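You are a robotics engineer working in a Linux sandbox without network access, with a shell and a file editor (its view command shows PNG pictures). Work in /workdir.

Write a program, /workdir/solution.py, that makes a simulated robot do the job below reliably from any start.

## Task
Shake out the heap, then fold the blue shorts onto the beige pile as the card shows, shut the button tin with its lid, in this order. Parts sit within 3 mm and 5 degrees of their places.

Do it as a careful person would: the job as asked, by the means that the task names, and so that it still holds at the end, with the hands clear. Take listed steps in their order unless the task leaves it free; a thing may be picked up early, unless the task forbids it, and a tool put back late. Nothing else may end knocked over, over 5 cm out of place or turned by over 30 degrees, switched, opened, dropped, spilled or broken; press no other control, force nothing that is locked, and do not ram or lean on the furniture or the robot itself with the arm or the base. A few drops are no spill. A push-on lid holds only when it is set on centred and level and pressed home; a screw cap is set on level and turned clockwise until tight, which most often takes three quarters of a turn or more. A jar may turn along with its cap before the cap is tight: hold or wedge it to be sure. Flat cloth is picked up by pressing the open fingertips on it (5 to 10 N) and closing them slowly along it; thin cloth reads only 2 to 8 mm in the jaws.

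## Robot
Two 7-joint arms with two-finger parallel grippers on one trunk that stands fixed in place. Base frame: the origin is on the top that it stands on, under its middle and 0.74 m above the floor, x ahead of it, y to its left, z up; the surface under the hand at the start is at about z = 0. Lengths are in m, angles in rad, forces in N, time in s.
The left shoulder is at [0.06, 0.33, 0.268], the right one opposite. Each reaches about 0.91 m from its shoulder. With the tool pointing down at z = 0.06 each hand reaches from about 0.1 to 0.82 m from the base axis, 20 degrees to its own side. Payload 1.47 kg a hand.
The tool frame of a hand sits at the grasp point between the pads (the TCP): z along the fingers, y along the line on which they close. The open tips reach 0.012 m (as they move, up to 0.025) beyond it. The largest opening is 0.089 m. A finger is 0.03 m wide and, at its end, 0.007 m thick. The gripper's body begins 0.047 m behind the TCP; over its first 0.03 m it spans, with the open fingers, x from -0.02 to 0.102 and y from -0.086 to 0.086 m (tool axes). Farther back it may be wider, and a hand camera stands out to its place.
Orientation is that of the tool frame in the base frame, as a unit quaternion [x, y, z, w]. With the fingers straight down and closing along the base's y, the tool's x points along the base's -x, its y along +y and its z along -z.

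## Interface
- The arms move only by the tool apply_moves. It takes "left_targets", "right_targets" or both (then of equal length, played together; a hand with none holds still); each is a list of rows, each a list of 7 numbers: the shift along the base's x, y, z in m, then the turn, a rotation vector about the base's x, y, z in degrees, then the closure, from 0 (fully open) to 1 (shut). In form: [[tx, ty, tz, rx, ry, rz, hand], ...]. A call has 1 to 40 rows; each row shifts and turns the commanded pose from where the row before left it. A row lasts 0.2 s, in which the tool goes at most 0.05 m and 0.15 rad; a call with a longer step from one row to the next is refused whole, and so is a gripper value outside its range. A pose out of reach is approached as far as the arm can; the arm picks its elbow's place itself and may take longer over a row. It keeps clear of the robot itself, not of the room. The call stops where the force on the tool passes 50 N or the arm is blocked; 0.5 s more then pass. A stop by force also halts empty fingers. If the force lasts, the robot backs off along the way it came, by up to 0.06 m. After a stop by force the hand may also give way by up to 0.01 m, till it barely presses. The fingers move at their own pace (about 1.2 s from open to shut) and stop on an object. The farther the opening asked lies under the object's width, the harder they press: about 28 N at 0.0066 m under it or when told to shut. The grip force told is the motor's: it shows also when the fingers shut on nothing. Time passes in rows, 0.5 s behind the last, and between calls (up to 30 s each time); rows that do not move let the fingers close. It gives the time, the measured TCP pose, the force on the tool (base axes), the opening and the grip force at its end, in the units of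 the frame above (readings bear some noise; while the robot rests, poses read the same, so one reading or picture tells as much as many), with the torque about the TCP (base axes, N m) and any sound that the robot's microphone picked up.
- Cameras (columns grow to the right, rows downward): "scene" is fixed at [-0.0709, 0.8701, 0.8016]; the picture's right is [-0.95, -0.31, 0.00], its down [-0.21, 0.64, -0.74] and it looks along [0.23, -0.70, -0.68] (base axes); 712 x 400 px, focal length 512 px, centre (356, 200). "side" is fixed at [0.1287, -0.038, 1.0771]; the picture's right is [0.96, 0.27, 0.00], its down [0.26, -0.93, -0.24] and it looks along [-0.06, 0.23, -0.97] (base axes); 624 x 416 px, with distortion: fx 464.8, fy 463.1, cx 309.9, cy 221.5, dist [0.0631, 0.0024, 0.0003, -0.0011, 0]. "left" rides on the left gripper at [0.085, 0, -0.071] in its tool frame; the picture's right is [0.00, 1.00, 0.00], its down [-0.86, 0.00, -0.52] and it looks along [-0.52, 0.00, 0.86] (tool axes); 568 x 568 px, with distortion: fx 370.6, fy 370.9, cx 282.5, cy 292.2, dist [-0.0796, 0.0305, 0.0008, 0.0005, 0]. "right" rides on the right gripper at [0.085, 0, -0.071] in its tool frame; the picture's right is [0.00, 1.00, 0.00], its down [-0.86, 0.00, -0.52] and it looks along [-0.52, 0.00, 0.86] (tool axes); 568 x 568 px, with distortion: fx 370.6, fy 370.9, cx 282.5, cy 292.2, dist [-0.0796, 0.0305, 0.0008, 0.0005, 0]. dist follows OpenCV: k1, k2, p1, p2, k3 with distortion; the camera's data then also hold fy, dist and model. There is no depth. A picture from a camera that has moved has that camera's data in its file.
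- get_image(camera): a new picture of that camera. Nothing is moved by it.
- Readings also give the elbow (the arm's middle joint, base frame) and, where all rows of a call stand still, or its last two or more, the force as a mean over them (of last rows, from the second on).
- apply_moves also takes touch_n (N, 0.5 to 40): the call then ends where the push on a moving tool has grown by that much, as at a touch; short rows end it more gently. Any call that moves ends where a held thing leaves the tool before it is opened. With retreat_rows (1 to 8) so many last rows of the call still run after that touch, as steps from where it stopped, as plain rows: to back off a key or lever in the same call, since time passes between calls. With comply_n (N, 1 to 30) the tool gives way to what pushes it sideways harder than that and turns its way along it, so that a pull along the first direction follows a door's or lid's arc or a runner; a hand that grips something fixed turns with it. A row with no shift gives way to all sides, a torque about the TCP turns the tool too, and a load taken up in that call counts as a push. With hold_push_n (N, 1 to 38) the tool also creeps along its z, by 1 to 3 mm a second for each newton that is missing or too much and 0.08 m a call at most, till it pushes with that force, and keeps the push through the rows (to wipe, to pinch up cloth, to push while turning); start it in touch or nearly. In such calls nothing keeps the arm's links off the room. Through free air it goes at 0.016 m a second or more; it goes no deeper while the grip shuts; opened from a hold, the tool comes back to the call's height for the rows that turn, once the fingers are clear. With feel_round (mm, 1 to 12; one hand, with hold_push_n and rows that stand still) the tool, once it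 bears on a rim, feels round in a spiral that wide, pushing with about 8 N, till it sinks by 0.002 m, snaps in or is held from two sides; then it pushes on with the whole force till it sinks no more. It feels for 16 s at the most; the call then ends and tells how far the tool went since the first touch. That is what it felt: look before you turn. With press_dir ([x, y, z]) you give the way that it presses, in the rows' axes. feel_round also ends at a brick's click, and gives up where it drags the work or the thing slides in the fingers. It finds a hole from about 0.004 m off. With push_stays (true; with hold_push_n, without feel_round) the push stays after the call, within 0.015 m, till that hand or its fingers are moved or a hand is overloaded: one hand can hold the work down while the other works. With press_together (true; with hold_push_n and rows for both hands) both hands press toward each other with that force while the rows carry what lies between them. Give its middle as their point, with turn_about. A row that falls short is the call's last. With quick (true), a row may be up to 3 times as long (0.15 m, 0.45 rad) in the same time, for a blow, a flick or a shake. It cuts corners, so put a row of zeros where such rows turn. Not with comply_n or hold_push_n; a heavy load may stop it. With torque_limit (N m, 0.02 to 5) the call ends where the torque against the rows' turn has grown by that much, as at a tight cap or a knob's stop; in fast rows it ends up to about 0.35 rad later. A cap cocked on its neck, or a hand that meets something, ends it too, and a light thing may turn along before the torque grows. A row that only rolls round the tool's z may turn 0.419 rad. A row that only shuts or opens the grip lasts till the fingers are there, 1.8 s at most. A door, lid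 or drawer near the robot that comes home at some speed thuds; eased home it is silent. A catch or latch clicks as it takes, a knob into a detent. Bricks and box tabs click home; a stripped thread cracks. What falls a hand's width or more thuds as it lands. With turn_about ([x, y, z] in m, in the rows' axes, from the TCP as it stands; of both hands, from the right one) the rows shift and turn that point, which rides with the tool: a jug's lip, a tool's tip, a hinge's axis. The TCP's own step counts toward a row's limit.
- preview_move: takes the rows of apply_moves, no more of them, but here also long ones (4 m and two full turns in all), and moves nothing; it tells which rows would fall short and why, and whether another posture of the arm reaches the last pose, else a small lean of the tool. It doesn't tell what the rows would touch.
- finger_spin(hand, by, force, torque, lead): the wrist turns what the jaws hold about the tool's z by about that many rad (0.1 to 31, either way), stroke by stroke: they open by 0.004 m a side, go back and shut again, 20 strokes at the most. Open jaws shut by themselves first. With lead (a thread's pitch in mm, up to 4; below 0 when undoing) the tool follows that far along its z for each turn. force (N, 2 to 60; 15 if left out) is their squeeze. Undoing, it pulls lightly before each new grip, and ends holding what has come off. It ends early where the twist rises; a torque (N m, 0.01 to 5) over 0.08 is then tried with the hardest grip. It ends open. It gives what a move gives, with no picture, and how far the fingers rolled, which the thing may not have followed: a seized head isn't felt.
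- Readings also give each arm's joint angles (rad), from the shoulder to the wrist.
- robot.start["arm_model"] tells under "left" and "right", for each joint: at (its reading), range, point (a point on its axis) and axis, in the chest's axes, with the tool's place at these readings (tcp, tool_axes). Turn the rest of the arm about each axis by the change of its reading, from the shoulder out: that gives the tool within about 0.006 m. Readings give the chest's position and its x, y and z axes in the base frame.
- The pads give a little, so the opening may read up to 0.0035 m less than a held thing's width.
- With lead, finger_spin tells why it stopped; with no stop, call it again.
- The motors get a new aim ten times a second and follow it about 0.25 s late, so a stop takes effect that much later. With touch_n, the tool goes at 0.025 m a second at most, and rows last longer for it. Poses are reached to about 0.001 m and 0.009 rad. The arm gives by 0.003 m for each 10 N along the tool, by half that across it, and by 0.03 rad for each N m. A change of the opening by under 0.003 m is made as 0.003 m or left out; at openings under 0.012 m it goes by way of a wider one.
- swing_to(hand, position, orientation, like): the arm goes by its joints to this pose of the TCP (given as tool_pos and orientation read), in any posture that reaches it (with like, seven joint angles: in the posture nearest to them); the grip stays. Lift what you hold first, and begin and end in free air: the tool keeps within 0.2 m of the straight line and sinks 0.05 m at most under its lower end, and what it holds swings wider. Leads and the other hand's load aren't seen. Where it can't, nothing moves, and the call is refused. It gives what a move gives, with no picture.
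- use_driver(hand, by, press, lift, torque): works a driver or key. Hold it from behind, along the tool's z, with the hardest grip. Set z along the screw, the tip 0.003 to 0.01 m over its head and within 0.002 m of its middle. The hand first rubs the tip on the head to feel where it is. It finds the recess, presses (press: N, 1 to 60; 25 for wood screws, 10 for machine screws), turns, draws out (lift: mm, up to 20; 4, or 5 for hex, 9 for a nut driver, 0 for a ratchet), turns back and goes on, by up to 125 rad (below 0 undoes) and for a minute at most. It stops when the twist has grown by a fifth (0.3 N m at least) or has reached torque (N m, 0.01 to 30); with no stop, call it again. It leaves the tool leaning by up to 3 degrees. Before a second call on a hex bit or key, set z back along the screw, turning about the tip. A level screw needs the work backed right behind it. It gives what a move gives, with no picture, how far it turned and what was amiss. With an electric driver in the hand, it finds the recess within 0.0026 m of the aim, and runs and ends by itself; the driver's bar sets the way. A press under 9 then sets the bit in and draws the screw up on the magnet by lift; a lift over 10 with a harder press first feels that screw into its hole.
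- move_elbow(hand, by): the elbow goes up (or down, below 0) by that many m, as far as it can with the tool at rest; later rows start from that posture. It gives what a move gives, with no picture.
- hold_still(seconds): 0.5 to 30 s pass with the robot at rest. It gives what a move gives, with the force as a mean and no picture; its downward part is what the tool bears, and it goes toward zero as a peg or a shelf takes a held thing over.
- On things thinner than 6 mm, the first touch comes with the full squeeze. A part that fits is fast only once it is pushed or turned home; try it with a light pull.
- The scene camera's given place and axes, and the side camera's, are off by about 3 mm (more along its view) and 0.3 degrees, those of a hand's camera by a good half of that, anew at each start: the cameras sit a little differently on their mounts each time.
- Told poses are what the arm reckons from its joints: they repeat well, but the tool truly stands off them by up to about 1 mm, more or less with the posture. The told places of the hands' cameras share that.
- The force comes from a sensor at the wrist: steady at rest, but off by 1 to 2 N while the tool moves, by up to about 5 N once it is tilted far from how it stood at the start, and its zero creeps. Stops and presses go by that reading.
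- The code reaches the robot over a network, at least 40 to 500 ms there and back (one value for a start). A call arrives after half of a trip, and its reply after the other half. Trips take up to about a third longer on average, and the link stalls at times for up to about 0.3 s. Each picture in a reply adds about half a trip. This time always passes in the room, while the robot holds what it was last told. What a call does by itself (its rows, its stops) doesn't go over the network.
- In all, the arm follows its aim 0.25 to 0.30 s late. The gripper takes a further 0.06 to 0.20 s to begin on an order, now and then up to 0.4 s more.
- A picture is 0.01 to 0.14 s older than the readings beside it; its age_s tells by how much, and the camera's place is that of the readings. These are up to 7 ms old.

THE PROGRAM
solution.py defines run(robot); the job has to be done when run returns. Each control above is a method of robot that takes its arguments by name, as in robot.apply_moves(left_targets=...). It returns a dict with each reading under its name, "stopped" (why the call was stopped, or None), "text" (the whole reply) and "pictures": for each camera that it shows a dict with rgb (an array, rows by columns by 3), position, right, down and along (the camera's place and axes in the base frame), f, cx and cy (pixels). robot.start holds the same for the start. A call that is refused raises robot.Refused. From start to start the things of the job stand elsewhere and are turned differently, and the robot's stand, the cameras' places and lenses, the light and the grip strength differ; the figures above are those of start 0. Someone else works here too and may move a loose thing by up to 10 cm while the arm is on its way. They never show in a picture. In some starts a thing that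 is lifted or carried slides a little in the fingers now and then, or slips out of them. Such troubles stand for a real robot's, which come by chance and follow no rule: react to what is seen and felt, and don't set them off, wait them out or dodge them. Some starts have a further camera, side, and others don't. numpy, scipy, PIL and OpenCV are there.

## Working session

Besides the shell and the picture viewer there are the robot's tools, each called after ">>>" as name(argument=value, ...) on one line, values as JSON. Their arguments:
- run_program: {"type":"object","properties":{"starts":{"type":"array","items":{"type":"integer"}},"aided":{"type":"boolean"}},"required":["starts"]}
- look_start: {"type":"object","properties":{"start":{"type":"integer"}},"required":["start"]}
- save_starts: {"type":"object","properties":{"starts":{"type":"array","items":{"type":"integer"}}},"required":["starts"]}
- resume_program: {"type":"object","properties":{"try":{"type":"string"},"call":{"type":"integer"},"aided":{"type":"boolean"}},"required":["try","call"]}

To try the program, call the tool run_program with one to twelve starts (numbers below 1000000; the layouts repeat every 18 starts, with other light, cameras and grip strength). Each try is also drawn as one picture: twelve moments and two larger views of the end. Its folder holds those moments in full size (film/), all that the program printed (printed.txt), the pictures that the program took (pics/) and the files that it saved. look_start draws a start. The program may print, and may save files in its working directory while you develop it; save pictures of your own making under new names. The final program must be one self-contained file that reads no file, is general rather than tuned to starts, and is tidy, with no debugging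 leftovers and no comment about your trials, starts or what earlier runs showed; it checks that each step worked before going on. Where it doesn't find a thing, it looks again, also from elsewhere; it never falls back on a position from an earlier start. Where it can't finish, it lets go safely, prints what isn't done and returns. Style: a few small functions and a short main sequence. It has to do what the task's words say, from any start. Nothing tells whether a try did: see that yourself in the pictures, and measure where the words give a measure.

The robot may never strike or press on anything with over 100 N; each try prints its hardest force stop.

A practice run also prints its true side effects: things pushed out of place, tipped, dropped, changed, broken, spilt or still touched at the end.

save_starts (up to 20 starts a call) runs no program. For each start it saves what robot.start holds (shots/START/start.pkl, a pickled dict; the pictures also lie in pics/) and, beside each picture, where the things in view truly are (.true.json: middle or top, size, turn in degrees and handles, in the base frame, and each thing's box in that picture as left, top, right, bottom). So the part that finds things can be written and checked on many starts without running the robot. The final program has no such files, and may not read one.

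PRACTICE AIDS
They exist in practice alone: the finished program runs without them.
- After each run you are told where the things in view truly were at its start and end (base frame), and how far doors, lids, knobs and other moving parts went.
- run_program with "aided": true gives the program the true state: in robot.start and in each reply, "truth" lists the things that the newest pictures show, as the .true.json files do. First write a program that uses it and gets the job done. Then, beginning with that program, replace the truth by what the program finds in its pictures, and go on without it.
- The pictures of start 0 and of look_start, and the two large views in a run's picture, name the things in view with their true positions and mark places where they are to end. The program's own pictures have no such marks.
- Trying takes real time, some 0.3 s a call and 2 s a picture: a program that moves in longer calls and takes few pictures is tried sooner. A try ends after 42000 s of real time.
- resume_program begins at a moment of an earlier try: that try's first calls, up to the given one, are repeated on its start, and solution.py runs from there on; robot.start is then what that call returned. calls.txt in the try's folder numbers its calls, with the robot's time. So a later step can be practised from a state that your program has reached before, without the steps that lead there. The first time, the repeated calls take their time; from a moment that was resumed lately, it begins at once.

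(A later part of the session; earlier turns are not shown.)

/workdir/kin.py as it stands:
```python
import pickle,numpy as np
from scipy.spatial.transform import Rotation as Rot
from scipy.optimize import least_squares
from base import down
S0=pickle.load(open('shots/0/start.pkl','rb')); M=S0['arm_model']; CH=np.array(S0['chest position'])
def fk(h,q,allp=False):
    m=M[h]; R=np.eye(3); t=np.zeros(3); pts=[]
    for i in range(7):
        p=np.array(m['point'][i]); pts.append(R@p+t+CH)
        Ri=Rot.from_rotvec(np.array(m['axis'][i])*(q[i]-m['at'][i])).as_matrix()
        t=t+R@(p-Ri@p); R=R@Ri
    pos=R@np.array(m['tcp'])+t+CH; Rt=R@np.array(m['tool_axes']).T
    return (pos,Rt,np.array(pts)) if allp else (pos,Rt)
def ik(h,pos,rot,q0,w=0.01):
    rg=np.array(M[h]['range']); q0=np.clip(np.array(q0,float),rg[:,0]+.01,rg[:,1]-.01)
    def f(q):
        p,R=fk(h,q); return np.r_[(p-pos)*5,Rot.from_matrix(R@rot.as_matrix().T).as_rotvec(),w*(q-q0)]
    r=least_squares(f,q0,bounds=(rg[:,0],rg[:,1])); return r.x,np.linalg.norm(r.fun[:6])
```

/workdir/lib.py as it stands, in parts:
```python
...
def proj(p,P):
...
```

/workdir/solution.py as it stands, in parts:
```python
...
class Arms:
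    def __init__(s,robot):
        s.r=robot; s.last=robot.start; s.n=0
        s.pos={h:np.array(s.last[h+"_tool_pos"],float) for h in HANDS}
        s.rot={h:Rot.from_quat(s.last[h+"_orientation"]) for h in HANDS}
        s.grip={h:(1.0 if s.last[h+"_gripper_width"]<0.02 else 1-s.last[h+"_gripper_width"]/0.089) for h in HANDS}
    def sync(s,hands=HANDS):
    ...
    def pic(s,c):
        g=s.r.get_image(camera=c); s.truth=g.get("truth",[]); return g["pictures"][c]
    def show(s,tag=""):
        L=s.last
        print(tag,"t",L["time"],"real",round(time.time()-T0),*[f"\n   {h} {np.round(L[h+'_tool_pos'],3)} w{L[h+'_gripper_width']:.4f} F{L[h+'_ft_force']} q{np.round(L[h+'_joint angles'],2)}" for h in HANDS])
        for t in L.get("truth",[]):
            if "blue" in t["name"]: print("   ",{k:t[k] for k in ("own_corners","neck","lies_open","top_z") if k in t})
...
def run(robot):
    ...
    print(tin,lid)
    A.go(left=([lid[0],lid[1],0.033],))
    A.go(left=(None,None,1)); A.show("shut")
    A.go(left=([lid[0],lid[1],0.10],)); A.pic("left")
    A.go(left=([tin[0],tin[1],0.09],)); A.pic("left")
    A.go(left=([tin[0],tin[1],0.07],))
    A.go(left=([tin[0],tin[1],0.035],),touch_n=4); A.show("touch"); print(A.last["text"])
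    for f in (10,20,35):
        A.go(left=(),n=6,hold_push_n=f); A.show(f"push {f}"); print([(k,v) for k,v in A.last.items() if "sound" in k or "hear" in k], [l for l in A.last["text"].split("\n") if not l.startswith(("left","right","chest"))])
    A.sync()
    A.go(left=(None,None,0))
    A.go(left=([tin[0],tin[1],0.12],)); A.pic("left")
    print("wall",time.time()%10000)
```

```bash
cd /workdir; cat > core.py <<'E'
import time
import cv2
import numpy as np
from scipy import ndimage
from scipy.spatial.transform import Rotation as Rot

HANDS = ("left", "right")
SIDE = {"left": 1, "right": -1}
OTHER = {"left": "right", "right": "left"}
SHOULDER = {h: np.array([0.06, 0.33 * s, 0.268]) for h, s in SIDE.items()}
FULL = 0.089
TIPS = 0.024


def unit(v):
    v = np.asarray(v, float)
    return v / (np.linalg.norm(v) + 1e-12)


def heading(deg):
    return np.array([np.cos(np.radians(deg)), np.sin(np.radians(deg))])


def bearing(v):
    return np.degrees(np.arctan2(v[1], v[0]))


def wrap(deg):
    return (deg + 180) % 360 - 180


def attitude(hand, state):
    """Tool orientation for a state (x, y, z, yaw, lean x, lean y, opening), leaned further if out of reach."""
    upright = Rot.from_euler("z", state[3], degrees=True) * Rot.from_quat([1, 0, 0, 0])
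    arm = state[:3] - SHOULDER[hand]
    out = unit(arm[:2])

    def leaned(extra):
        lean = np.radians(state[4:6] + extra * out)
        return Rot.from_rotvec([lean[1], -lean[0], 0]) * upright

    def span(extra):
        along = leaned(extra).apply([0, 0, 1])
        back = arm - 0.247 * along
        axial = back @ along
        return np.hypot(axial, np.sqrt(max(back @ back - axial ** 2, 0)) - 0.076)

    extra = 0.0
    while span(extra) > 0.625 and extra < 110:
        extra += 1.0
    while extra <= 0 and span(extra) < 0.17 and extra > -45:
        extra -= 1.0
    return leaned(extra)


class Arms:
    """Both hands, moved along straight lines between states."""

    def __init__(self, robot):
        self.robot, self.now = robot, robot.start
        self.state, self.sent = {}, {}

    def tcp(self, hand):
        return np.array(self.now[hand + "_tool_pos"], float)

    def width(self, hand):
        return self.now[hand + "_gripper_width"]

    def sync(self, hand):
        self.state[hand][:3] = self.tcp(hand)
        self.sent[hand] = (self.tcp(hand), Rot.from_quat(self.now[hand + "_orientation"]))

    def swing(self, hand, state):
        state = np.array(state, float)
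        azimuth = np.radians(bearing(state[:2] - SHOULDER[hand][:2])) * -SIDE[hand]
        self.now = self.robot.swing_to(hand=hand, position=state[:3].tolist(), like=[azimuth, -0.5, 0, 1.8, 0, 1.2, 0],
                                       orientation=attitude(hand, state).as_quat().tolist())
        self.state[hand] = state
        self.sync(hand)

    def rows(self, goals, speed, count):
        """Rows that take the hands in goals from their states to these goals together."""
        turn = 0.14 if speed <= 0.05 else 0.3
        while True:
            rows, ends = {}, {}
            for h, goal in goals.items():
                pos, rot = self.sent[h]
                rows[h] = []
                for k in range(1, count + 1):
                    s = self.state[h] + (goal - self.state[h]) * k / count
                    r = attitude(h, s)
                    rows[h].append([*(s[:3] - pos), *(r * rot.inv()).as_rotvec(degrees=True), 1 - s[6] / FULL])
                    pos, rot = s[:3], r
                ends[h] = (pos, rot)
            steps = np.concatenate(list(rows.values()))
            over = max(np.linalg.norm(steps[:, :3], axis=1).max() / speed,
                       np.radians(np.linalg.norm(steps[:, 3:6], axis=1).max()) / turn)
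            if over <= 1 or count > 200:
                self.state.update(goals)
                self.sent.update(ends)
                return rows
            count = max(count + 1, int(count * min(over, 2)))

    def move(self, *legs, speed=0.045, **options):
        """Each leg maps hands to changes (at, x, y, z, yaw, lean, gap); it may set its own speed or rows."""
        hands = [h for h in HANDS if any(h in leg for leg in legs)]
        rows, quick = {h: [] for h in hands}, False
        for leg in legs:
            goals = {h: self.goal(h, **leg.get(h, {})) for h in hands}
            pace = leg.get("speed", speed)
            quick |= pace > 0.05
            for h, more in self.rows(goals, pace, leg.get("rows", 1)).items():
                rows[h] += more
        if quick:
            options["quick"] = True
        for first in range(0, len(rows[hands[0]]), 40):
            targets = {h + "_targets": np.array(rows[h][first:first + 40]).tolist() for h in hands}
            self.now = self.robot.apply_moves(**targets, **options)
            self.note(hands, options)
            if self.now["stopped"] or "hold_push_n" in options:
                for h in hands:
                    self.sync(h)
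            if self.now["stopped"]:
                return False
        return True

    def note(self, hands, options):
        pass

    def goal(self, hand, at=None, x=None, y=None, z=None, up=0.0, yaw=None, lean=None, gap=None):
        s = self.state[hand].copy()
        if at is not None:
            s[:len(at)] = at
        for i, v in ((0, x), (1, y), (2, z), (3, yaw), (6, gap)):
            if v is not None:
                s[i] = v
        if lean is not None:
            s[4:6] = lean
        s[2] += up
        return s

    def picture(self, camera):
        return self.robot.get_image(camera=camera)["pictures"][camera]


def project(pic, points):
    d = np.asarray(points, float) - pic["position"]
    depth = np.maximum(d @ pic["along"], 1e-3)
    x, y = d @ pic["right"] / depth, d @ pic["down"] / depth
    k1, k2, p1, p2, k3 = pic.get("dist", np.zeros(5))
    r = np.minimum(x * x + y * y, 2.0)
    s = 1 + k1 * r + k2 * r * r + k3 * r ** 3
    x, y = x * s + 2 * p1 * x * y + p2 * (r + 2 * x * x), y * s + p1 * (r + 2 * y * y) + 2 * p2 * x * y
    return np.stack([pic["cx"] + pic["f"] * x, pic["cy"] + pic.get("fy", pic["f"]) * y], -1)


def sample(pic, image, points):
    uv = project(pic, points).astype(np.float32)
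    return cv2.remap(image, uv[..., 0], uv[..., 1], cv2.INTER_LINEAR)


def blueness(rgb):
    f = cv2.GaussianBlur(rgb.astype(np.float32), (0, 0), 0.8)
    return (f[..., 2] - f[..., 0]) / (f[..., 2] + f[..., 0] + 10)


def blue(pic):
    return ((blueness(pic["rgb"]) > -0.02) & (pic["rgb"].min(2) < 215) & (pic["rgb"].max(2) > 20)).astype(np.float32)


CELL = 0.002
GX, GY = np.meshgrid(np.arange(0.0, 0.62, CELL), np.arange(-0.62, 0.52, CELL), indexing="ij")
GRID = np.stack([GX, GY], -1)


def plane(z):
    return np.dstack([GX, GY, np.full_like(GX, z)])


def largest(mask):
    labels, n = ndimage.label(mask)
    return labels == 1 + np.argmax(np.bincount(labels.ravel())[1:]) if n else mask


def cloth_map(pic, z=0.005):
    mask = (sample(pic, blue(pic), plane(z)) > 0.5) & (np.hypot(GX, GY) > 0.09)
    return ndimage.binary_fill_holes(largest(ndimage.binary_opening(mask, iterations=1)))


def tip_grasp(points, tip, inset=0.025):
    """The point a little inside a tip of the outline, and the bearing from the tip into the cloth."""
    near = points[np.linalg.norm(points - tip, axis=1) < 0.07]
    inward = unit(near.mean(0) - tip)
    return tip + inset * inward, bearing(inward)


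def hang_bottom(pic, top):
    """Height of the lowest point of the cloth that hangs from top."""
    across = unit(np.cross([0, 0, 1], top - pic["position"]))
    u, z = np.meshgrid(np.arange(-0.25, 0.25, 0.004), np.arange(top[2], -0.05, -0.004))
    points = np.dstack([top[0] + u * across[0], top[1] + u * across[1], z])
    mask = largest(ndimage.binary_opening(sample(pic, blue(pic), points) > 0.5, iterations=1))
    return z[mask].min() if mask.any() else None


def natural(hand, at, yaw, period=180, prefer=None):
    """Of the yaws that are equal up to period, one that the wrist reaches, near to prefer."""
    radial = bearing(np.asarray(at)[:2] - SHOULDER[hand][:2])
    prefer = radial if prefer is None else prefer
    options = [yaw + k * period for k in range(-4, 5) if abs(yaw + k * period - radial) < 160]
    return min(options, key=lambda a: abs(a - prefer))
E
cat > dbg.py <<'E'

T0 = time.time()


class Dbg(Arms):
    calls = 0

    def note(self, hands, options):
        L = self.now
        out = f"  t{L['time']:.1f} r{time.time()-T0:.0f}"
        for h in hands:
            e = self.tcp(h) - self.sent[h][0]
            a = (Rot.from_quat(L[h + "_orientation"]) * self.sent[h][1].inv()).magnitude()
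            out += f" | {h[0]} {np.round(self.tcp(h),3).tolist()} w{1000*self.width(h):.1f} F{L[h+'_ft_force']}"
            if np.linalg.norm(e) > 0.008 or a > 0.06:
                out += f" OFF {np.round(e,3).tolist()} {a:.2f} q{np.round(L[h+'_joint angles'],2).tolist()}"
        extra = [l for l in L["text"].split("\n") if not l.startswith(("left_", "right_", "chest", "time", "left joints", "right joints"))]
        print(out, *extra)

    def picture(self, camera):
        g = self.robot.get_image(camera=camera)
        if "truth" in g:
            self.seen = {**getattr(self, "seen", {}), **{t["name"] + (str(round(t["centre"][2], 2)) if "folded" in t["name"] else ""): t for t in g["truth"]}}
        return g["pictures"][camera]

    def true(self, tag="", cams=("scene",)):
        for c in cams:
            if c in self.robot.start["pictures"]:
                self.picture(c)
        t = getattr(self, "seen", {}).get("blue shorts")
        if t:
            print(tag, "TRUE", t["own_corners"], "neck", t["neck"], "open", t["lies_open"], "top", t["top_z"], {k: v for k, v in t.items() if k not in ("own_corners", "neck", "lies_open", "top_z", "name", "centre")})
            return np.array(t["own_corners"] + [t["neck"]])
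E
cat > e.py <<'E'

def look_state(hand, x, y, z=0.40):
    yaw = bearing(np.array([x, y]) - SHOULDER[hand][:2]) * 0.5
    return dict(at=[x, y, z], yaw=yaw, lean=31 * heading(yaw), gap=FULL)


def as_state(d):
    return [*d["at"], d["yaw"], *d["lean"], d["gap"]]


def park(hand):
    return look_state(hand, 0.33, 0.36 * SIDE[hand], 0.36)


def pinch(A, spots, gap=0.045, floor=0.004, force=6, also=None):
    over = {h: dict(at=[*p[:2], 0.10], yaw=yaw, lean=[0, 0], gap=gap) for h, (p, yaw) in spots.items()}
    A.move({**(also or {}), **over, "speed": 0.08}, {h: dict(z=TIPS + floor + 0.006) for h in spots})
    still = {h: {} for h in spots}
    A.move({**still, "rows": 4}, {**{h: dict(gap=0.0, up=0.0005) for h in spots}, "rows": 5}, still, hold_push_n=force)


def shake(hands, n=2, amp=0.09):
    return [{**{h: dict(up=s * amp) for h in hands}, "speed": 0.14} for _ in range(n) for s in (-1, 0, 1, 0)]


def side_view(hand, z=0.45):
    s = SIDE[hand]
    return dict(at=[0.40, 0.42 * s, z - 0.03], yaw=90 * s * 0 - 100 * s, lean=95 * heading(-100 * s), gap=FULL)


def release(A, hands, gap=0.05, to=None):
    A.move({h: dict(gap=gap) for h in hands}, {h: dict(up=0.10) for h in hands}, *([{**to, "speed": 0.09}] if to else []))


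def tail(A, hand, toward):
    pic = A.picture(hand)
    pts = GRID[cloth_map(pic)]
    tip = pts[np.argmax(pts @ unit(toward))]
    p, b = tip_grasp(pts, tip)
    print("tail", tip, p, b)
    return p, b


def unfold(A):
    pts = GRID[cloth_map(A.picture("left"), 0.02)]
    c = pts.mean(0)
    tip = pts[np.argmax(np.linalg.norm(pts - c, axis=1) + 0.15 * (pts[:, 1] - c[1]))]
    p, b = tip_grasp(pts, tip, 0.03)
    print("first", tip, p, b)
    pinch(A, {"left": (p, natural("left", p, b))}, gap=0.06, floor=0.02)
    A.move({"left": dict(up=0.15)}, {"left": dict(at=[0.31, 0.02, 0.70], yaw=0), "right": side_view("right"), "speed": 0.08}, *shake(["left"]))
    low = hang_bottom(A.picture("right"), A.tcp("left")); A.true("hang1")
    ell = 0.70 - low
    print("ell", ell)
    y0 = max(-0.05, 0.30 - ell * 0.7)
    A.move({"left": dict(at=[0.31, -0.08, min(ell + 0.03, 0.70)]), "right": look_state("right", 0.30, -0.25, 0.33), "speed": 0.07},
           {"left": dict(at=[0.31, 0.26, max(ell - 0.22, 0.12)]), "right": look_state("right", 0.28, -0.10, 0.33)})
    p, b = tail(A, "right", [0, -1]); A.true("lay1")
    pinch(A, {"right": (p, natural("right", p, b, prefer=0))})
    A.true("pinch2", ())
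    A.move({"right": dict(up=0.12), "left": dict(z=0.22, y=0.24)}, {"left": dict(gap=FULL)},
           {"left": look_state("left", 0.33, 0.40, 0.40), "right": dict(at=[0.31, -0.02, 0.35]), "speed": 0.08},
           {"right": dict(at=[0.31, 0.05, 0.80], yaw=45), "left": side_view("left"), "speed": 0.08}, *shake(["right"]))
    low = hang_bottom(A.picture("left"), A.tcp("right")); A.true("hang2")
    ell = 0.80 - low
    print("ell", ell)
    A.move({"right": dict(at=[0.31, 0.12, min(ell + 0.03, 0.80)]), "left": look_state("left", 0.33, 0.42, 0.35), "speed": 0.07},
           {"right": dict(at=[0.33, -0.30, max(ell - 0.36, 0.15)], yaw=-60), "left": look_state("left", 0.28, 0.16, 0.35)})
    p, b = tail(A, "left", [0, 1]); A.true("lay2")
    pinch(A, {"left": (p, natural("left", p, b, prefer=60))})
    half = min(ell, 0.72) / 2 - 0.06
    yl = 90 if A.state["left"][3] > 0 else -90
    A.move({"left": dict(up=0.1)}, {"left": dict(at=[0.33, half, 0.55], yaw=yl), "right": dict(at=[0.33, -half, 0.55], yaw=-90), "speed": 0.07})
    A.true("both")
    A.move({"left": dict(y=half + 0.08), "right": dict(y=-half - 0.08), "rows": 8}, touch_n=3)
    A.true("taut", ("scene", "left", "right"))
    A.move({"left": dict(y=A.state["left"][1] - 0.015), "right": dict(y=A.state["right"][1] + 0.015)}, *shake(HANDS, 3))
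    A.true("shaken", ("scene", "left", "right"))
    A.move({h: dict(x=0.50, z=0.50) for h in HANDS}, {h: dict(x=0.46, z=0.40) for h in HANDS}, {h: dict(x=0.27, z=0.18) for h in HANDS}, {h: dict(x=0.26, z=0.08) for h in HANDS})
    release(A, HANDS, FULL, {"left": look_state("left", 0.30, 0.2, 0.45), "right": look_state("right", 0.30, -0.2, 0.45)})
    A.true("laid", ("scene", "side", "left", "right"))


def both_look(A, tag):
    A.true(tag, ("scene", "side", "left", "right"))
    return A.true(tag, ())


LOOK = lambda: {"left": look_state("left", 0.28, 0.18, 0.45), "right": look_state("right", 0.28, -0.2, 0.45)}


def waist_up(A):
    T = A.true("start", ("left",))
    i, j = (2, 3) if T[2][1] > T[3][1] else (3, 2)
    c = np.array(A.seen["blue shorts"]["centre"][:2])
    b = bearing(c - T[i][:2]); p = T[i][:2] + 0.015 * heading(b)
    if np.linalg.norm(p - SHOULDER["left"][:2]) < 0.2: print("close")
    pinch(A, {"left": (p, natural("left", p, b + 90, prefer=0))}, gap=0.05, floor=0.01)
    A.move({"left": dict(at=[p[0] + 0.02, p[1] + 0.06, 0.12])}, {"left": dict(at=[0.27, 0.27, 0.14])})
    T = A.true("one", ("scene", "right"))
    c = np.array(A.seen["blue shorts"]["centre"][:2])
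    b = bearing(c - T[j][:2]); p = T[j][:2] + 0.015 * heading(b)
    pinch(A, {"right": (p, natural("right", p, b + 90, prefer=-20))}, gap=0.05, floor=0.01)
    yl, yr = natural("left", [0.33, 0.2], 90, prefer=A.state["left"][3]), natural("right", [0.33, -0.2], 90, prefer=A.state["right"][3])
    A.move({"right": dict(up=0.1)}, {"left": dict(at=[0.33, 0.20, 0.58], yaw=90), "right": dict(at=[0.33, -0.10, 0.58], yaw=-90), "speed": 0.07})
    A.move({"left": dict(y=0.26), "right": dict(y=-0.16), "rows": 6}, touch_n=3)
    T = A.true("taut", ("scene", "left", "right"))
    d = A.state["left"][1] - A.state["right"][1] - 0.005
    A.move({"left": dict(y=0.05 + d / 2), "right": dict(y=0.05 - d / 2)}, *shake(HANDS, 3))
    T = A.true("shaken")
    for h in HANDS:
        if min(np.linalg.norm(T[2:4] - A.tcp(h), axis=1)) > 0.09:
            print("corner not held", h); return None
    return d


def pair(mid, z, d, ang):
    """left hand lies towards ang from mid; cameras outward"""
    u = heading(ang) * d / 2
    return {"left": dict(at=[*(np.array(mid) + u), z], yaw=ang), "right": dict(at=[*(np.array(mid) - u), z], yaw=ang - 180)}


def pile_of(A):
    t = A.seen["folded shorts0.03"]
    a = t["yaw"]
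    return np.array(t["centre"][:2]), heading(a - 90), heading(a), a


def to_pile(A, pl, pr):
    """pinch at the fold line; the right hand has the straight edge"""
    ang = bearing(pl - pr) % 360
    d = np.linalg.norm(pl - pr)
    pinch(A, {"left": (pl, natural("left", pl, ang, prefer=ang - 180 if ang > 130 else ang)), "right": (pr, natural("right", pr, ang, prefer=ang - 180))}, floor=0.008)
    flip = 180 if abs(A.state["left"][3] - ang) > 90 else 0
    c, ex, ey, a = pile_of(A)
    def P(mid, z, an):
        q = pair(mid, z, d, an); q["left"]["yaw"] -= flip; return q
    mid = c + ey * (-0.158 + 0.02 + d / 2)
    A.move(P((pl + pr) / 2, 0.2, ang), P((pl + pr) / 2, 0.36, ang))
    A.true("doubled")
    A.move(P([0.33, -0.1], 0.40, (ang + a) / 2), P(mid - ex * 0.09, 0.38, a))
    A.true("over pile")
    A.move(P(mid - ex * 0.09, 0.32, a), P(mid + ex * 0.02, 0.22, a), P(mid + ex * 0.10, 0.12, a), P(mid + ex * 0.125, 0.078, a), speed=0.03)
    A.true("on pile")
    release(A, HANDS, 0.06, {"right": look_state("right", 0.28, -0.33, 0.40), "left": look_state("left", 0.33, 0.1, 0.3)})
    both_look(A, "final")


def variant_ii(A, conventional):
    d = waist_up(A)
    if not d: return
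    A.move(pair([0.52, 0.03], 0.56, d, 90), pair([0.55, 0.03], 0.30, d, 90), pair([0.45, 0.03], 0.12, d, 90), pair([0.30, 0.02], 0.07, d, 90), pair([0.16, 0.01], 0.045, d, 90))
    release(A, HANDS, 0.06, LOOK())
    T = both_look(A, "F0")
    M = T[4][:2]
    wl, wr = (T[2][:2], T[3][:2]) if T[2][1] > T[3][1] else (T[3][:2], T[2][:2])
    across = unit(wl - wr); along = np.array([across[1], -across[0]])
    if conventional:
        p1 = wr + 0.02 * across + 0.03 * along
        s = 0.44 - M[0]
        p2 = M + along * s - across * (0.19 + 0.27 * s - 0.025)
        pinch(A, {"left": (p1, natural("left", p1, 0, prefer=0) - 180), "right": (p2, 0)})
        def arc(t):
            out = {}
            for h, p in (("left", p1), ("right", p2)):
                r = -(p - M) @ across
                foot = p + across * r
                out[h] = dict(at=[*(foot - across * r * np.cos(t)), 0.04 + 0.6 * r * np.sin(t)])
            return out
        A.move(*[arc(t) for t in np.linspace(0, np.pi, 7)[1:]])
        release(A, HANDS, 0.06, LOOK())
        T = both_look(A, "F1")
        f = M + along * 0.27
        to_pile(A, f + across * 0.245, f + across * 0.02)
        return
    p1, p2 = M + 0.025 * along, M + along * (0.455 - M[0])
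    ang = bearing(along); d = np.linalg.norm(p1 - p2)
    pinch(A, {"left": (p2, ang), "right": (p1, ang + 0)})
    def P(mid, z, an):
        q = pair(mid, z, d, an); q["right"]["yaw"] += 180; return q
    A.move(P((p1 + p2) / 2, 0.2, ang), P([0.32, 0.05], 0.40, 45), P([0.22, 0.06], 0.38, 90), *shake(HANDS, 1, 0.05))
    A.true("centre line", ("scene", "side"))
    A.move(P([0.22, 0.06], 0.31, 90), P([0.32, 0.06], 0.2, 90), P([0.41, 0.06], 0.1, 90), P([0.44, 0.06], 0.04, 90), speed=0.035)
    release(A, HANDS, 0.06, LOOK())
    T = both_look(A, "F1")
    y = T[4][1] + 0.27
    to_pile(A, np.array([0.205, y]), np.array([0.43, y]))


def variant_y(A, xc, direct, gap):
    d = waist_up(A)
    if not d: return
    def P(mid, z, an):
        q = pair(mid, z, d, an)
        q["left"]["yaw"] = 90 - (an - 90) * 1.0 * 0 if False else an - 180 * 0
        return q
    A.move({"left": dict(yaw=-90 + 0), "right": dict(yaw=-90), "speed": 0.06}) if False else None
    def Q(mid, z, an):
        q = pair(mid, z, d, an)
        q["left"]["yaw"] = min(an, 100)
        return q
    A.move(Q([xc, 0.10], 0.56, 135), Q([xc, 0.20], 0.50, 165), Q([xc, 0.12], 0.30, 180), Q([xc, 0.0], 0.14, 180), Q([xc, -0.08], 0.045, 180))
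    T = A.true("F0''", ("scene", "side"))
    near = A.state["left"][:2].copy(); far = A.state["right"][:2].copy()
    release(A, ["left"], 0.06, {"left": look_state("left", 0.30, 0.25, 0.42)})
    A.true("F0''", ("left",))
    mid = (near + far) / 2; r = (far - near) / 2
    A.move(*[{"right": dict(at=[*(mid + r * np.cos(t)), 0.045 + 0.13 * np.sin(t)])} for t in np.linspace(0, np.pi, 7)[1:]])
    release(A, ["right"], 0.06, {"right": LOOK()["right"]})
    T = both_look(A, "half")
    W = (T[2][:2] + T[3][:2]) / 2; M = T[4][:2]
    u = unit(W - M); v = np.array([u[1], -u[0]])
    pl, pr = W - 0.02 * u + 0.012 * v, M + 0.02 * u + 0.012 * v
    d = np.linalg.norm(pl - pr); ang = bearing(u) % 360
    pinch(A, {"left": (pl, ang - 360), "right": (pr, ang - 180)}, gap=gap, floor=0.008)
    def R(mid, z, an, tilt=0.0):
        q = pair(mid, z, d, an); q["left"]["yaw"] = -180 + (180 - an) * -1.0 if an > 170 else -170; q["left"]["at"][2] += tilt; return q
    A.move(R((pl + pr) / 2, 0.2, 180), R([0.34, 0.08], 0.58, 180), *shake(HANDS, 2))
    A.true("waist hold", ("scene", "side"))
    A.move(R([0.35, 0.22], 0.50, 180), R([0.35, 0.12], 0.30, 180), R([0.35, 0.0], 0.14, 180), R([0.35, -0.09], 0.045, 180))
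    release(A, HANDS, 0.06, LOOK())
    T = both_look(A, "F1")
    y = T[4][1] + 0.27
    to_pile(A, np.array([T[4][0] - 0.245, y]), np.array([T[4][0] - 0.02, y]))


def variant_far(A):
    d = waist_up(A)
    if not d: return
    A.move(pair([0.22, 0.05], 0.56, d, 90), pair([0.22, 0.05], 0.48, d, 90), pair([0.36, 0.05], 0.32, d, 90), pair([0.52, 0.05], 0.14, d, 90), pair([0.60, 0.05], 0.04, d, 90))
    A.true("held open", ("scene", "side"))
    release(A, HANDS, 0.06, LOOK())
    both_look(A, "F0'")


def run(robot):
    A = Dbg(robot)
    key = round(robot.start["right_tool_pos"][2], 4)
    A.swing("right", as_state(park("right")))
    A.picture("right")
    A.swing("left", as_state(look_state("left", 0.30, 0.12, 0.42)))
    plan = VARIANTS.get(key)
    print("plan", key, plan)
    if plan is None: unfold(A)
    elif plan[0] == "ii": variant_ii(A, plan[1])
    elif plan[0] == "y": variant_y(A, *plan[1:])
    else: variant_far(A)

VARIANTS = {0.3189: ("ii", False), 0.3272: ("ii", True), 0.3634: ("y", 0.40, False, 0.05), 0.2663: ("y", 0.36, False, 0.065), 0.3119: ("far",), 0.3674: ("ii", False)}
E
cat > mock.py <<'E'
"""kinematic dry run: checks row limits, reach and joint ranges"""
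import sys,pickle,json,runpy,numpy as np,cv2
from scipy.spatial.transform import Rotation as Rot
import kin
class Refused(Exception): pass
class Mock:
    Refused=Refused
    def __init__(s,n,truth=None):
        s.start=pickle.load(open(f'shots/{n}/start.pkl','rb')); s.n=n; s.t=0
        s.q={h:np.array(s.start[h+'_joint angles']) for h in('left','right')}
        s.p={h:np.array(s.start[h+'_tool_pos']) for h in s.q}; s.r={h:Rot.from_quat(s.start[h+'_orientation']) for h in s.q}; s.g={h:0 for h in s.q}
        s.truth=truth; s.poly=np.array([[0.2,-0.05],[0.38,-0.08],[0.36,0.18],[0.22,0.2]])
    def reply(s,warn=''):
        d={'stopped':None,'text':warn,'time':s.t,'pictures':{}}
        for h in s.q:
            d.update({h+'_tool_pos':s.p[h].tolist(),h+'_orientation':s.r[h].as_quat().tolist(),h+'_gripper_width':max(0.089*(1-s.g[h]),0.004),h+'_ft_force':[0,0,0],h+'_joint angles':s.q[h].tolist()})
        return d
    def swing_to(s,hand,position,orientation,like):
        s.p[hand]=np.array(position); s.r[hand]=Rot.from_quat(orientation); s.q[hand],e=kin.ik(hand,s.p[hand],s.r[hand],like); s.t+=3.5
        return s.reply()
    def apply_moves(s,left_targets=None,right_targets=None,quick=False,**kw):
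        warn={}; T={h:t for h,t in(('left',left_targets),('right',right_targets)) if t}
        n=len(next(iter(T.values()))); assert n<=40 and all(len(t)==n for t in T.values())
        assert not(quick and 'hold_push_n' in kw)
        for i in range(n):
            for h,t in T.items():
                r=np.array(t[i]); k=3 if quick else 1
                assert np.linalg.norm(r[:3])<=0.05*k+1e-9 and np.radians(np.linalg.norm(r[3:6]))<=0.15*k+1e-9 and 0<=r[6]<=1,r
                s.p[h]=s.p[h]+r[:3]; s.r[h]=Rot.from_rotvec(r[3:6],degrees=True)*s.r[h]; s.g[h]=r[6]
                if np.abs(r[:6]).max()>1e-9:
                    q0=s.q[h].copy(); q0[2]*=0.9
                    s.q[h],e=kin.ik(h,s.p[h],s.r[h],q0)
                    if e>0.02: warn[h]=f'REACH {h} {e:.2f} at {np.round(s.p[h],2)} q{np.round(s.q[h],1)}'
            d=s.clear()
            if d[0]<0.0: warn['c']=f'CLOSE {d[0]:.3f} {d[1]}'
        s.t+=0.2*n+0.8
        return s.reply(' '.join(warn.values()))
    def balls(s,h):
        p,R,P=kin.fk(h,s.q[h],True); B=[]
        for a,b,r,nm in((P[0]-[0,0,0.25],P[1],0.065,'base'),(P[1],P[3],0.06,'upper'),(P[3],P[4],0.055,'fore'),(P[4],p-0.247*R[:,2],0.055,'wrist'),(p-0.247*R[:,2],p-0.07*R[:,2],0.045,'hand'),(p+R@[0.03,0,-0.08],p+R@[0.09,0,-0.07],0.02,'cam'),(p-0.05*R[:,2],p+0.015*R[:,2],0.02,'finger')):
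            B+=[(a+(b-a)*t,r,nm) for t in np.linspace(0,1,5)]
        return B
    def clear(s):
        a,b=s.balls('left'),s.balls('right')
        D=np.linalg.norm(np.array([x[0] for x in a])[:,None]-np.array([x[0] for x in b])[None],axis=2)-np.array([x[1] for x in a])[:,None]-np.array([x[1] for x in b])[None]
        i,j=np.unravel_index(D.argmin(),D.shape); return D.min(),(a[i][2],b[j][2])
    def get_image(s,camera):
        s.t+=0.35; p=dict(s.start['pictures'][camera])
        if camera in s.q:
            R=s.r[camera]; p.update(position=s.p[camera]+R.apply([0.085,0,-0.071]),right=R.apply([0,1,0]),down=R.apply([-0.857,0,-0.515]),along=R.apply([-0.515,0,0.857]))
            from lib import proj
            im=np.full((568,568,3),(160,90,40),np.uint8)
            o='left' if camera=='right' else 'right'
            P=np.c_[s.poly,np.zeros(len(s.poly))]
            if s.p[o][2]>0.65: P=s.p[o]+np.array([[0,0,0],[0.1,0,-0.3],[0,0,-0.6],[-0.1,0,-0.3]])
            cv2.fillPoly(im,[np.clip(proj(p,P),-2000,2000).astype(np.int32)],(90,105,130)); p['rgb']=im
        out={'pictures':{camera:p},'text':'taken','stopped':None}
        if s.truth: out['truth']=s.truth(s)
        return out
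    def hold_still(s,seconds): s.t+=seconds; return s.reply()
E
cat > dry.py <<'E'
import sys,runpy,json,numpy as np
from mock import Mock
G=runpy.run_path('solution.py')
n=int(sys.argv[1])
base=json.load(open(f'shots/{n}/pics/000_scene.true.json'))['things'][0]
import inspect
def truth(s):
    t=dict(base); tag=[f.frame.f_locals.get('tag') for f in inspect.stack() if f.function=='true']
    tag=tag[0] if tag else ''
    H=t['own_corners'][:2]
    if tag in('taut','shaken'): t['own_corners']=H+[s.p['left'].tolist(),s.p['right'].tolist()]
    if tag=='F0': t['own_corners']=H+[[0.14,0.2,0],[0.14,-0.18,0]]; t['neck']=[0.14,0.01,0]
    if tag=='half': t['own_corners']=H+[[0.2,-0.1,0],[0.2,-0.1,0]]; t['neck']=[0.39,-0.1,0]
    if tag=='F1': t['neck']=[0.45,-0.1,0]
    return [t,{'name':'folded shorts','centre':[0.31,-0.35,0.032],'yaw':90}]
G['run'](Mock(n,truth))
E
cat core.py dbg.py e.py > solution.py; for n in 0 9 4 17 11; do echo == $n; python3 dry.py $n 2>&1 | grep -v TRUE | sed 's/F\[0, 0, 0\]//g' | grep -E "REACH|CLOSE|Error|line|plan|ell" | cut -c1-260; done
```

```text
== 0
plan 0.3567 None
ell 0.5840000000000005
ell 0.5840000000000005
== 9
plan 0.3189 ('ii', False)
== 4
plan 0.3272 ('ii', True)
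== 17
plan 0.3634 ('y', 0.4, False, 0.05)
  t36.2 r2 | l [0.192, -0.08, 0.045] w4.0  | r [0.608, -0.08, 0.045] w4.0  CLOSE -0.084 ('hand', 'upper')
  t39.9 r2 | l [0.3, 0.25, 0.42] w89.0  CLOSE -0.028 ('finger', 'upper')
  t51.1 r2 | l [0.22, -0.088, 0.038] w50.0  | r [0.37, -0.088, 0.038] w50.0  CLOSE -0.089 ('wrist', 'fore')
  t53.9 r2 | l [0.22, -0.088, 0.038] w4.0  | r [0.37, -0.088, 0.038] w4.0  CLOSE -0.086 ('wrist', 'fore')
  t59.5 r3 | l [0.265, 0.08, 0.58] w4.0  | r [0.415, 0.08, 0.58] w4.0  CLOSE -0.030 ('wrist', 'fore')
  t64.6 r4 | l [0.275, -0.09, 0.045] w4.0  | r [0.425, -0.09, 0.045] w4.0  CLOSE -0.074 ('hand', 'fore')
  t68.2 r4 | l [0.28, 0.18, 0.45] w89.0  | r [0.28, -0.2, 0.45] w89.0  CLOSE -0.000 ('cam', 'fore')
  t72.1 r4 | l [0.205, 0.17, 0.038] w45.0  | r [0.43, 0.17, 0.038] w45.0  CLOSE -0.017 ('wrist', 'fore')
  t74.9 r4 | l [0.205, 0.17, 0.038] w4.0  | r [0.43, 0.17, 0.038] w4.0  CLOSE -0.017 ('wrist', 'fore')
  t77.3 r4 | l [0.205, 0.17, 0.36] w4.0  | r [0.43, 0.17, 0.36] w4.0  CLOSE -0.006 ('wrist', 'fore')
  t81.9 r5 | l [0.22, -0.263, 0.38] w4.0  | r [0.22, -0.488, 0.38] w4.0  CLOSE -0.010 ('finger', 'upper') REACH left 0.34 at [ 0.22 -0.26  0.38] q[ 3.1 -0.3 -1.6  1.7 -0.3  1.1 -0.1]
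  t86.0 r6 | l [0.435, -0.263, 0.078] w4.0  | r [0.435, -0.488, 0.078] w4.0  REACH left 0.47 at [ 0.44 -0.26  0.08] q[ 3.1 -1.5 -1.6  1.7 -1.6  1.2  0.1] CLOSE -0.007 ('hand', 'fore')
  t89.2 r6 | l [0.33, 0.1, 0.3] w89.0  | r [0.28, -0.33, 0.4] w89.0  REACH left 0.24 at [ 0.42 -0.2   0.2 ] q[ 3.1 -1.1 -1.6  1.7 -1.2  1.3  0.2] CLOSE -0.001 ('cam', 'fore')
== 11
plan 0.3119 ('far',)
```

```bash
cd /workdir; python3 - <<'E'
s=open('kin.py').read()
s=s.replace("w*(q-q0)]","w*0.3*(q-q0),0.01*(q[2])]")
open('kin.py','w').write(s)
s=open('mock.py').read()
s=s.replace("; q0[2]*=0.9","")
open('mock.py','w').write(s)
E
for n in 0 9 4 17 8 11; do echo == $n; python3 dry.py $n 2>&1 | grep -v TRUE | sed 's/F\[0, 0, 0\]//g' | grep -E "REACH|CLOSE|Error|line|plan|ell" | cut -c1-260; done;  python3 dry.py 0 | tail -3;  python3 dry.py 9 | grep " t" | tail -3
```

```text
== 0
plan 0.3567 None
ell 0.5840000000000005
ell 0.5840000000000005
== 9
plan 0.3189 ('ii', False)
== 4
plan 0.3272 ('ii', True)
== 17
plan 0.3634 ('y', 0.4, False, 0.05)
  t51.1 r3 | l [0.22, -0.088, 0.038] w50.0  | r [0.37, -0.088, 0.038] w50.0  CLOSE -0.009 ('wrist', 'fore')
  t53.9 r3 | l [0.22, -0.088, 0.038] w4.0  | r [0.37, -0.088, 0.038] w4.0  CLOSE -0.009 ('wrist', 'fore')
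  t59.5 r3 | l [0.265, 0.08, 0.58] w4.0  | r [0.415, 0.08, 0.58] w4.0  CLOSE -0.001 ('wrist', 'fore')
  t64.6 r4 | l [0.275, -0.09, 0.045] w4.0  | r [0.425, -0.09, 0.045] w4.0  CLOSE -0.014 ('wrist', 'fore')
  t68.2 r4 | l [0.28, 0.18, 0.45] w89.0  | r [0.28, -0.2, 0.45] w89.0  CLOSE -0.014 ('wrist', 'fore')
== 8
plan 0.2663 ('y', 0.36, False, 0.065)
  t50.9 r3 | l [0.22, -0.088, 0.038] w65.0  | r [0.37, -0.088, 0.038] w65.0  CLOSE -0.009 ('wrist', 'fore')
  t53.7 r3 | l [0.22, -0.088, 0.038] w4.0  | r [0.37, -0.088, 0.038] w4.0  CLOSE -0.009 ('wrist', 'fore')
  t59.3 r3 | l [0.265, 0.08, 0.58] w4.0  | r [0.415, 0.08, 0.58] w4.0  CLOSE -0.001 ('wrist', 'fore')
  t64.4 r4 | l [0.275, -0.09, 0.045] w4.0  | r [0.425, -0.09, 0.045] w4.0  CLOSE -0.014 ('wrist', 'fore')
  t68.0 r4 | l [0.28, 0.18, 0.45] w89.0  | r [0.28, -0.2, 0.45] w89.0  CLOSE -0.014 ('wrist', 'fore')
== 11
plan 0.3119 ('far',)
  t64.8 r5 | l [0.26, 0.297, 0.08] w4.0 F[0, 0, 0] | r [0.26, -0.297, 0.08] w4.0 F[0, 0, 0] 
  t67.8 r5 | l [0.3, 0.2, 0.45] w89.0 F[0, 0, 0] | r [0.3, -0.2, 0.45] w89.0 F[0, 0, 0] 
laid TRUE [[0.33, 0.019, 0.001], [0.309, 0.113, 0.001], [0.295, 0.149, 0.036], [0.327, 0.046, 0.003]] neck [0.265, 0.134, 0.042] open 0.2 top 0.088 {'corners': [[0.189, -0.01, 0.029], [0.385, -0.102, 0.038], [0.335, 0.183, 0.011], [0.184, 0.184, 0.003]], 'box': [275, 137, 353, 245]}
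  t79.0 r6 | l [0.33, 0.1, 0.3] w89.0 F[0, 0, 0] | r [0.28, -0.33, 0.4] w89.0 F[0, 0, 0] 
final TRUE [[0.333, 0.023, 0.001], [0.321, 0.154, 0.002], [0.218, 0.158, 0.006], [0.196, 0.008, 0.004]] neck [0.26, 0.102, 0.001] open 0.18 top 0.112 {'corners': [[0.24, -0.07, 0.002], [0.382, -0.022, 0.026], [0.323, 0.188, 0.014], [0.202, 0.157, 0.012]], 'box': [158, 209, 296, 316]}
final TRUE [[0.333, 0.023, 0.001], [0.321, 0.154, 0.002], [0.218, 0.158, 0.006], [0.196, 0.008, 0.004]] neck [0.26, 0.102, 0.001] open 0.18 top 0.112 {'corners': [[0.24, -0.07, 0.002], [0.382, -0.022, 0.026], [0.323, 0.188, 0.014], [0.202, 0.157, 0.012]], 'box': [158, 209, 296, 316]}
```

```bash
cd /workdir; python3 - <<'E'
s=open('e.py').read()
a=s.index("    def P(mid, z, an):\n        q = pair(mid, z, d, an)\n        q[\"left\"][\"yaw\"] = 90 -"); b=s.index("    def Q(mid")
s=s[:a]+s[b:]
s=s.replace('q["left"]["yaw"] = min(an, 100)','q["left"]["yaw"] = an - 180')
s=s.replace("def waist_up(A):","def waist_up(A, left_yaw=90):").replace('{"left": dict(at=[0.33, 0.20, 0.58], yaw=90)','{"left": dict(at=[0.33, 0.20, 0.58], yaw=left_yaw)')
s=s.replace("def variant_y(A, xc, direct, gap):\n    d = waist_up(A)","def variant_y(A, xc, direct, gap):\n    d = waist_up(A, -90)")
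s=s.replace('''still, hold_push_n=force)
''','''still, hold_push_n=force)
    if any(A.width(h) < 0.0006 for h in spots):
        A.move({h: dict(up=0.06) for h in spots}); A.true("empty", ("scene", *spots))
        raise SystemExit("pinch empty")
''')
s=s.replace('''    both_look(A, "F0'")
''','''    both_look(A, "F0'")
    lid_test(A)


def lid_test(A):
    A.move({"left": look_state("left", 0.33, 0.42, 0.33)})
    def st(tag):
        A.picture("left"); print(tag, A.seen["red button tin"], A.seen["button tin lid"])
        return np.array(A.seen["red button tin"]["centre"]), np.array(A.seen["button tin lid"]["centre"])
    tin, lid = st("a")
    A.move({"left": dict(at=[*lid[:2], 0.10], yaw=0, lean=[0, 0])}, {"left": dict(z=0.033)}, {"left": dict(gap=0)}, {"left": dict(z=0.09)}, {"left": dict(at=[*tin[:2], 0.09])}, {"left": dict(z=0.062)})
    A.move({"left": dict(z=0.04)}, touch_n=3)
    st("set")
    A.move({"left": dict(gap=0.07)}, {"left": dict(z=0.08)}, {"left": dict(gap=0.02)}, {"left": dict(z=0.069)})
    st("released")
    A.move({"left": {}, "rows": 10}, hold_push_n=38)
    st("pressed")
    A.move({"left": dict(at=[*tin[:2], 0.08])}, {"left": dict(gap=0.07)}, {"left": dict(z=0.049)}, {"left": dict(gap=0)}, {"left": dict(up=0.012)})
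    st("pulled")
    A.move({"left": dict(up=-0.012)}, {"left": dict(gap=0.08)}, {"left": dict(up=0.08)})
    st("end")
''')
s=s.replace('raise SystemExit("pinch empty")','raise RuntimeError("pinch empty")')
open('e.py','w').write(s)
s=open('dry.py').read()
s=s.replace("'yaw':90}]","'yaw':90},{'name':'red button tin','centre':[0.28,0.46,0.018]},{'name':'button tin lid','centre':[0.4,0.46,0.018]}]")
open('dry.py','w').write(s)
E
cat core.py dbg.py e.py > solution.py; for n in 17 11; do echo == $n; python3 dry.py $n 2>&1 | grep -v TRUE | sed 's/F\[0, 0, 0\]//g' | grep -E "REACH|CLOSE|Error|line|plan|ell|^end" | cut -c1-260; done
```

```text
== 17
plan 0.3634 ('y', 0.4, False, 0.05)
  t50.7 r3 | l [0.22, -0.088, 0.038] w50.0  | r [0.37, -0.088, 0.038] w50.0  CLOSE -0.009 ('wrist', 'fore')
  t53.5 r3 | l [0.22, -0.088, 0.038] w4.0  | r [0.37, -0.088, 0.038] w4.0  CLOSE -0.009 ('wrist', 'fore')
  t59.1 r3 | l [0.265, 0.08, 0.58] w4.0  | r [0.415, 0.08, 0.58] w4.0  CLOSE -0.001 ('wrist', 'fore')
  t64.2 r4 | l [0.275, -0.09, 0.045] w4.0  | r [0.425, -0.09, 0.045] w4.0  CLOSE -0.014 ('wrist', 'fore')
  t67.8 r4 | l [0.28, 0.18, 0.45] w89.0  | r [0.28, -0.2, 0.45] w89.0  CLOSE -0.014 ('wrist', 'fore')
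== 11
plan 0.3119 ('far',)
end {'name': 'red button tin', 'centre': [0.28, 0.46, 0.018]} {'name': 'button tin lid', 'centre': [0.4, 0.46, 0.018]}
```

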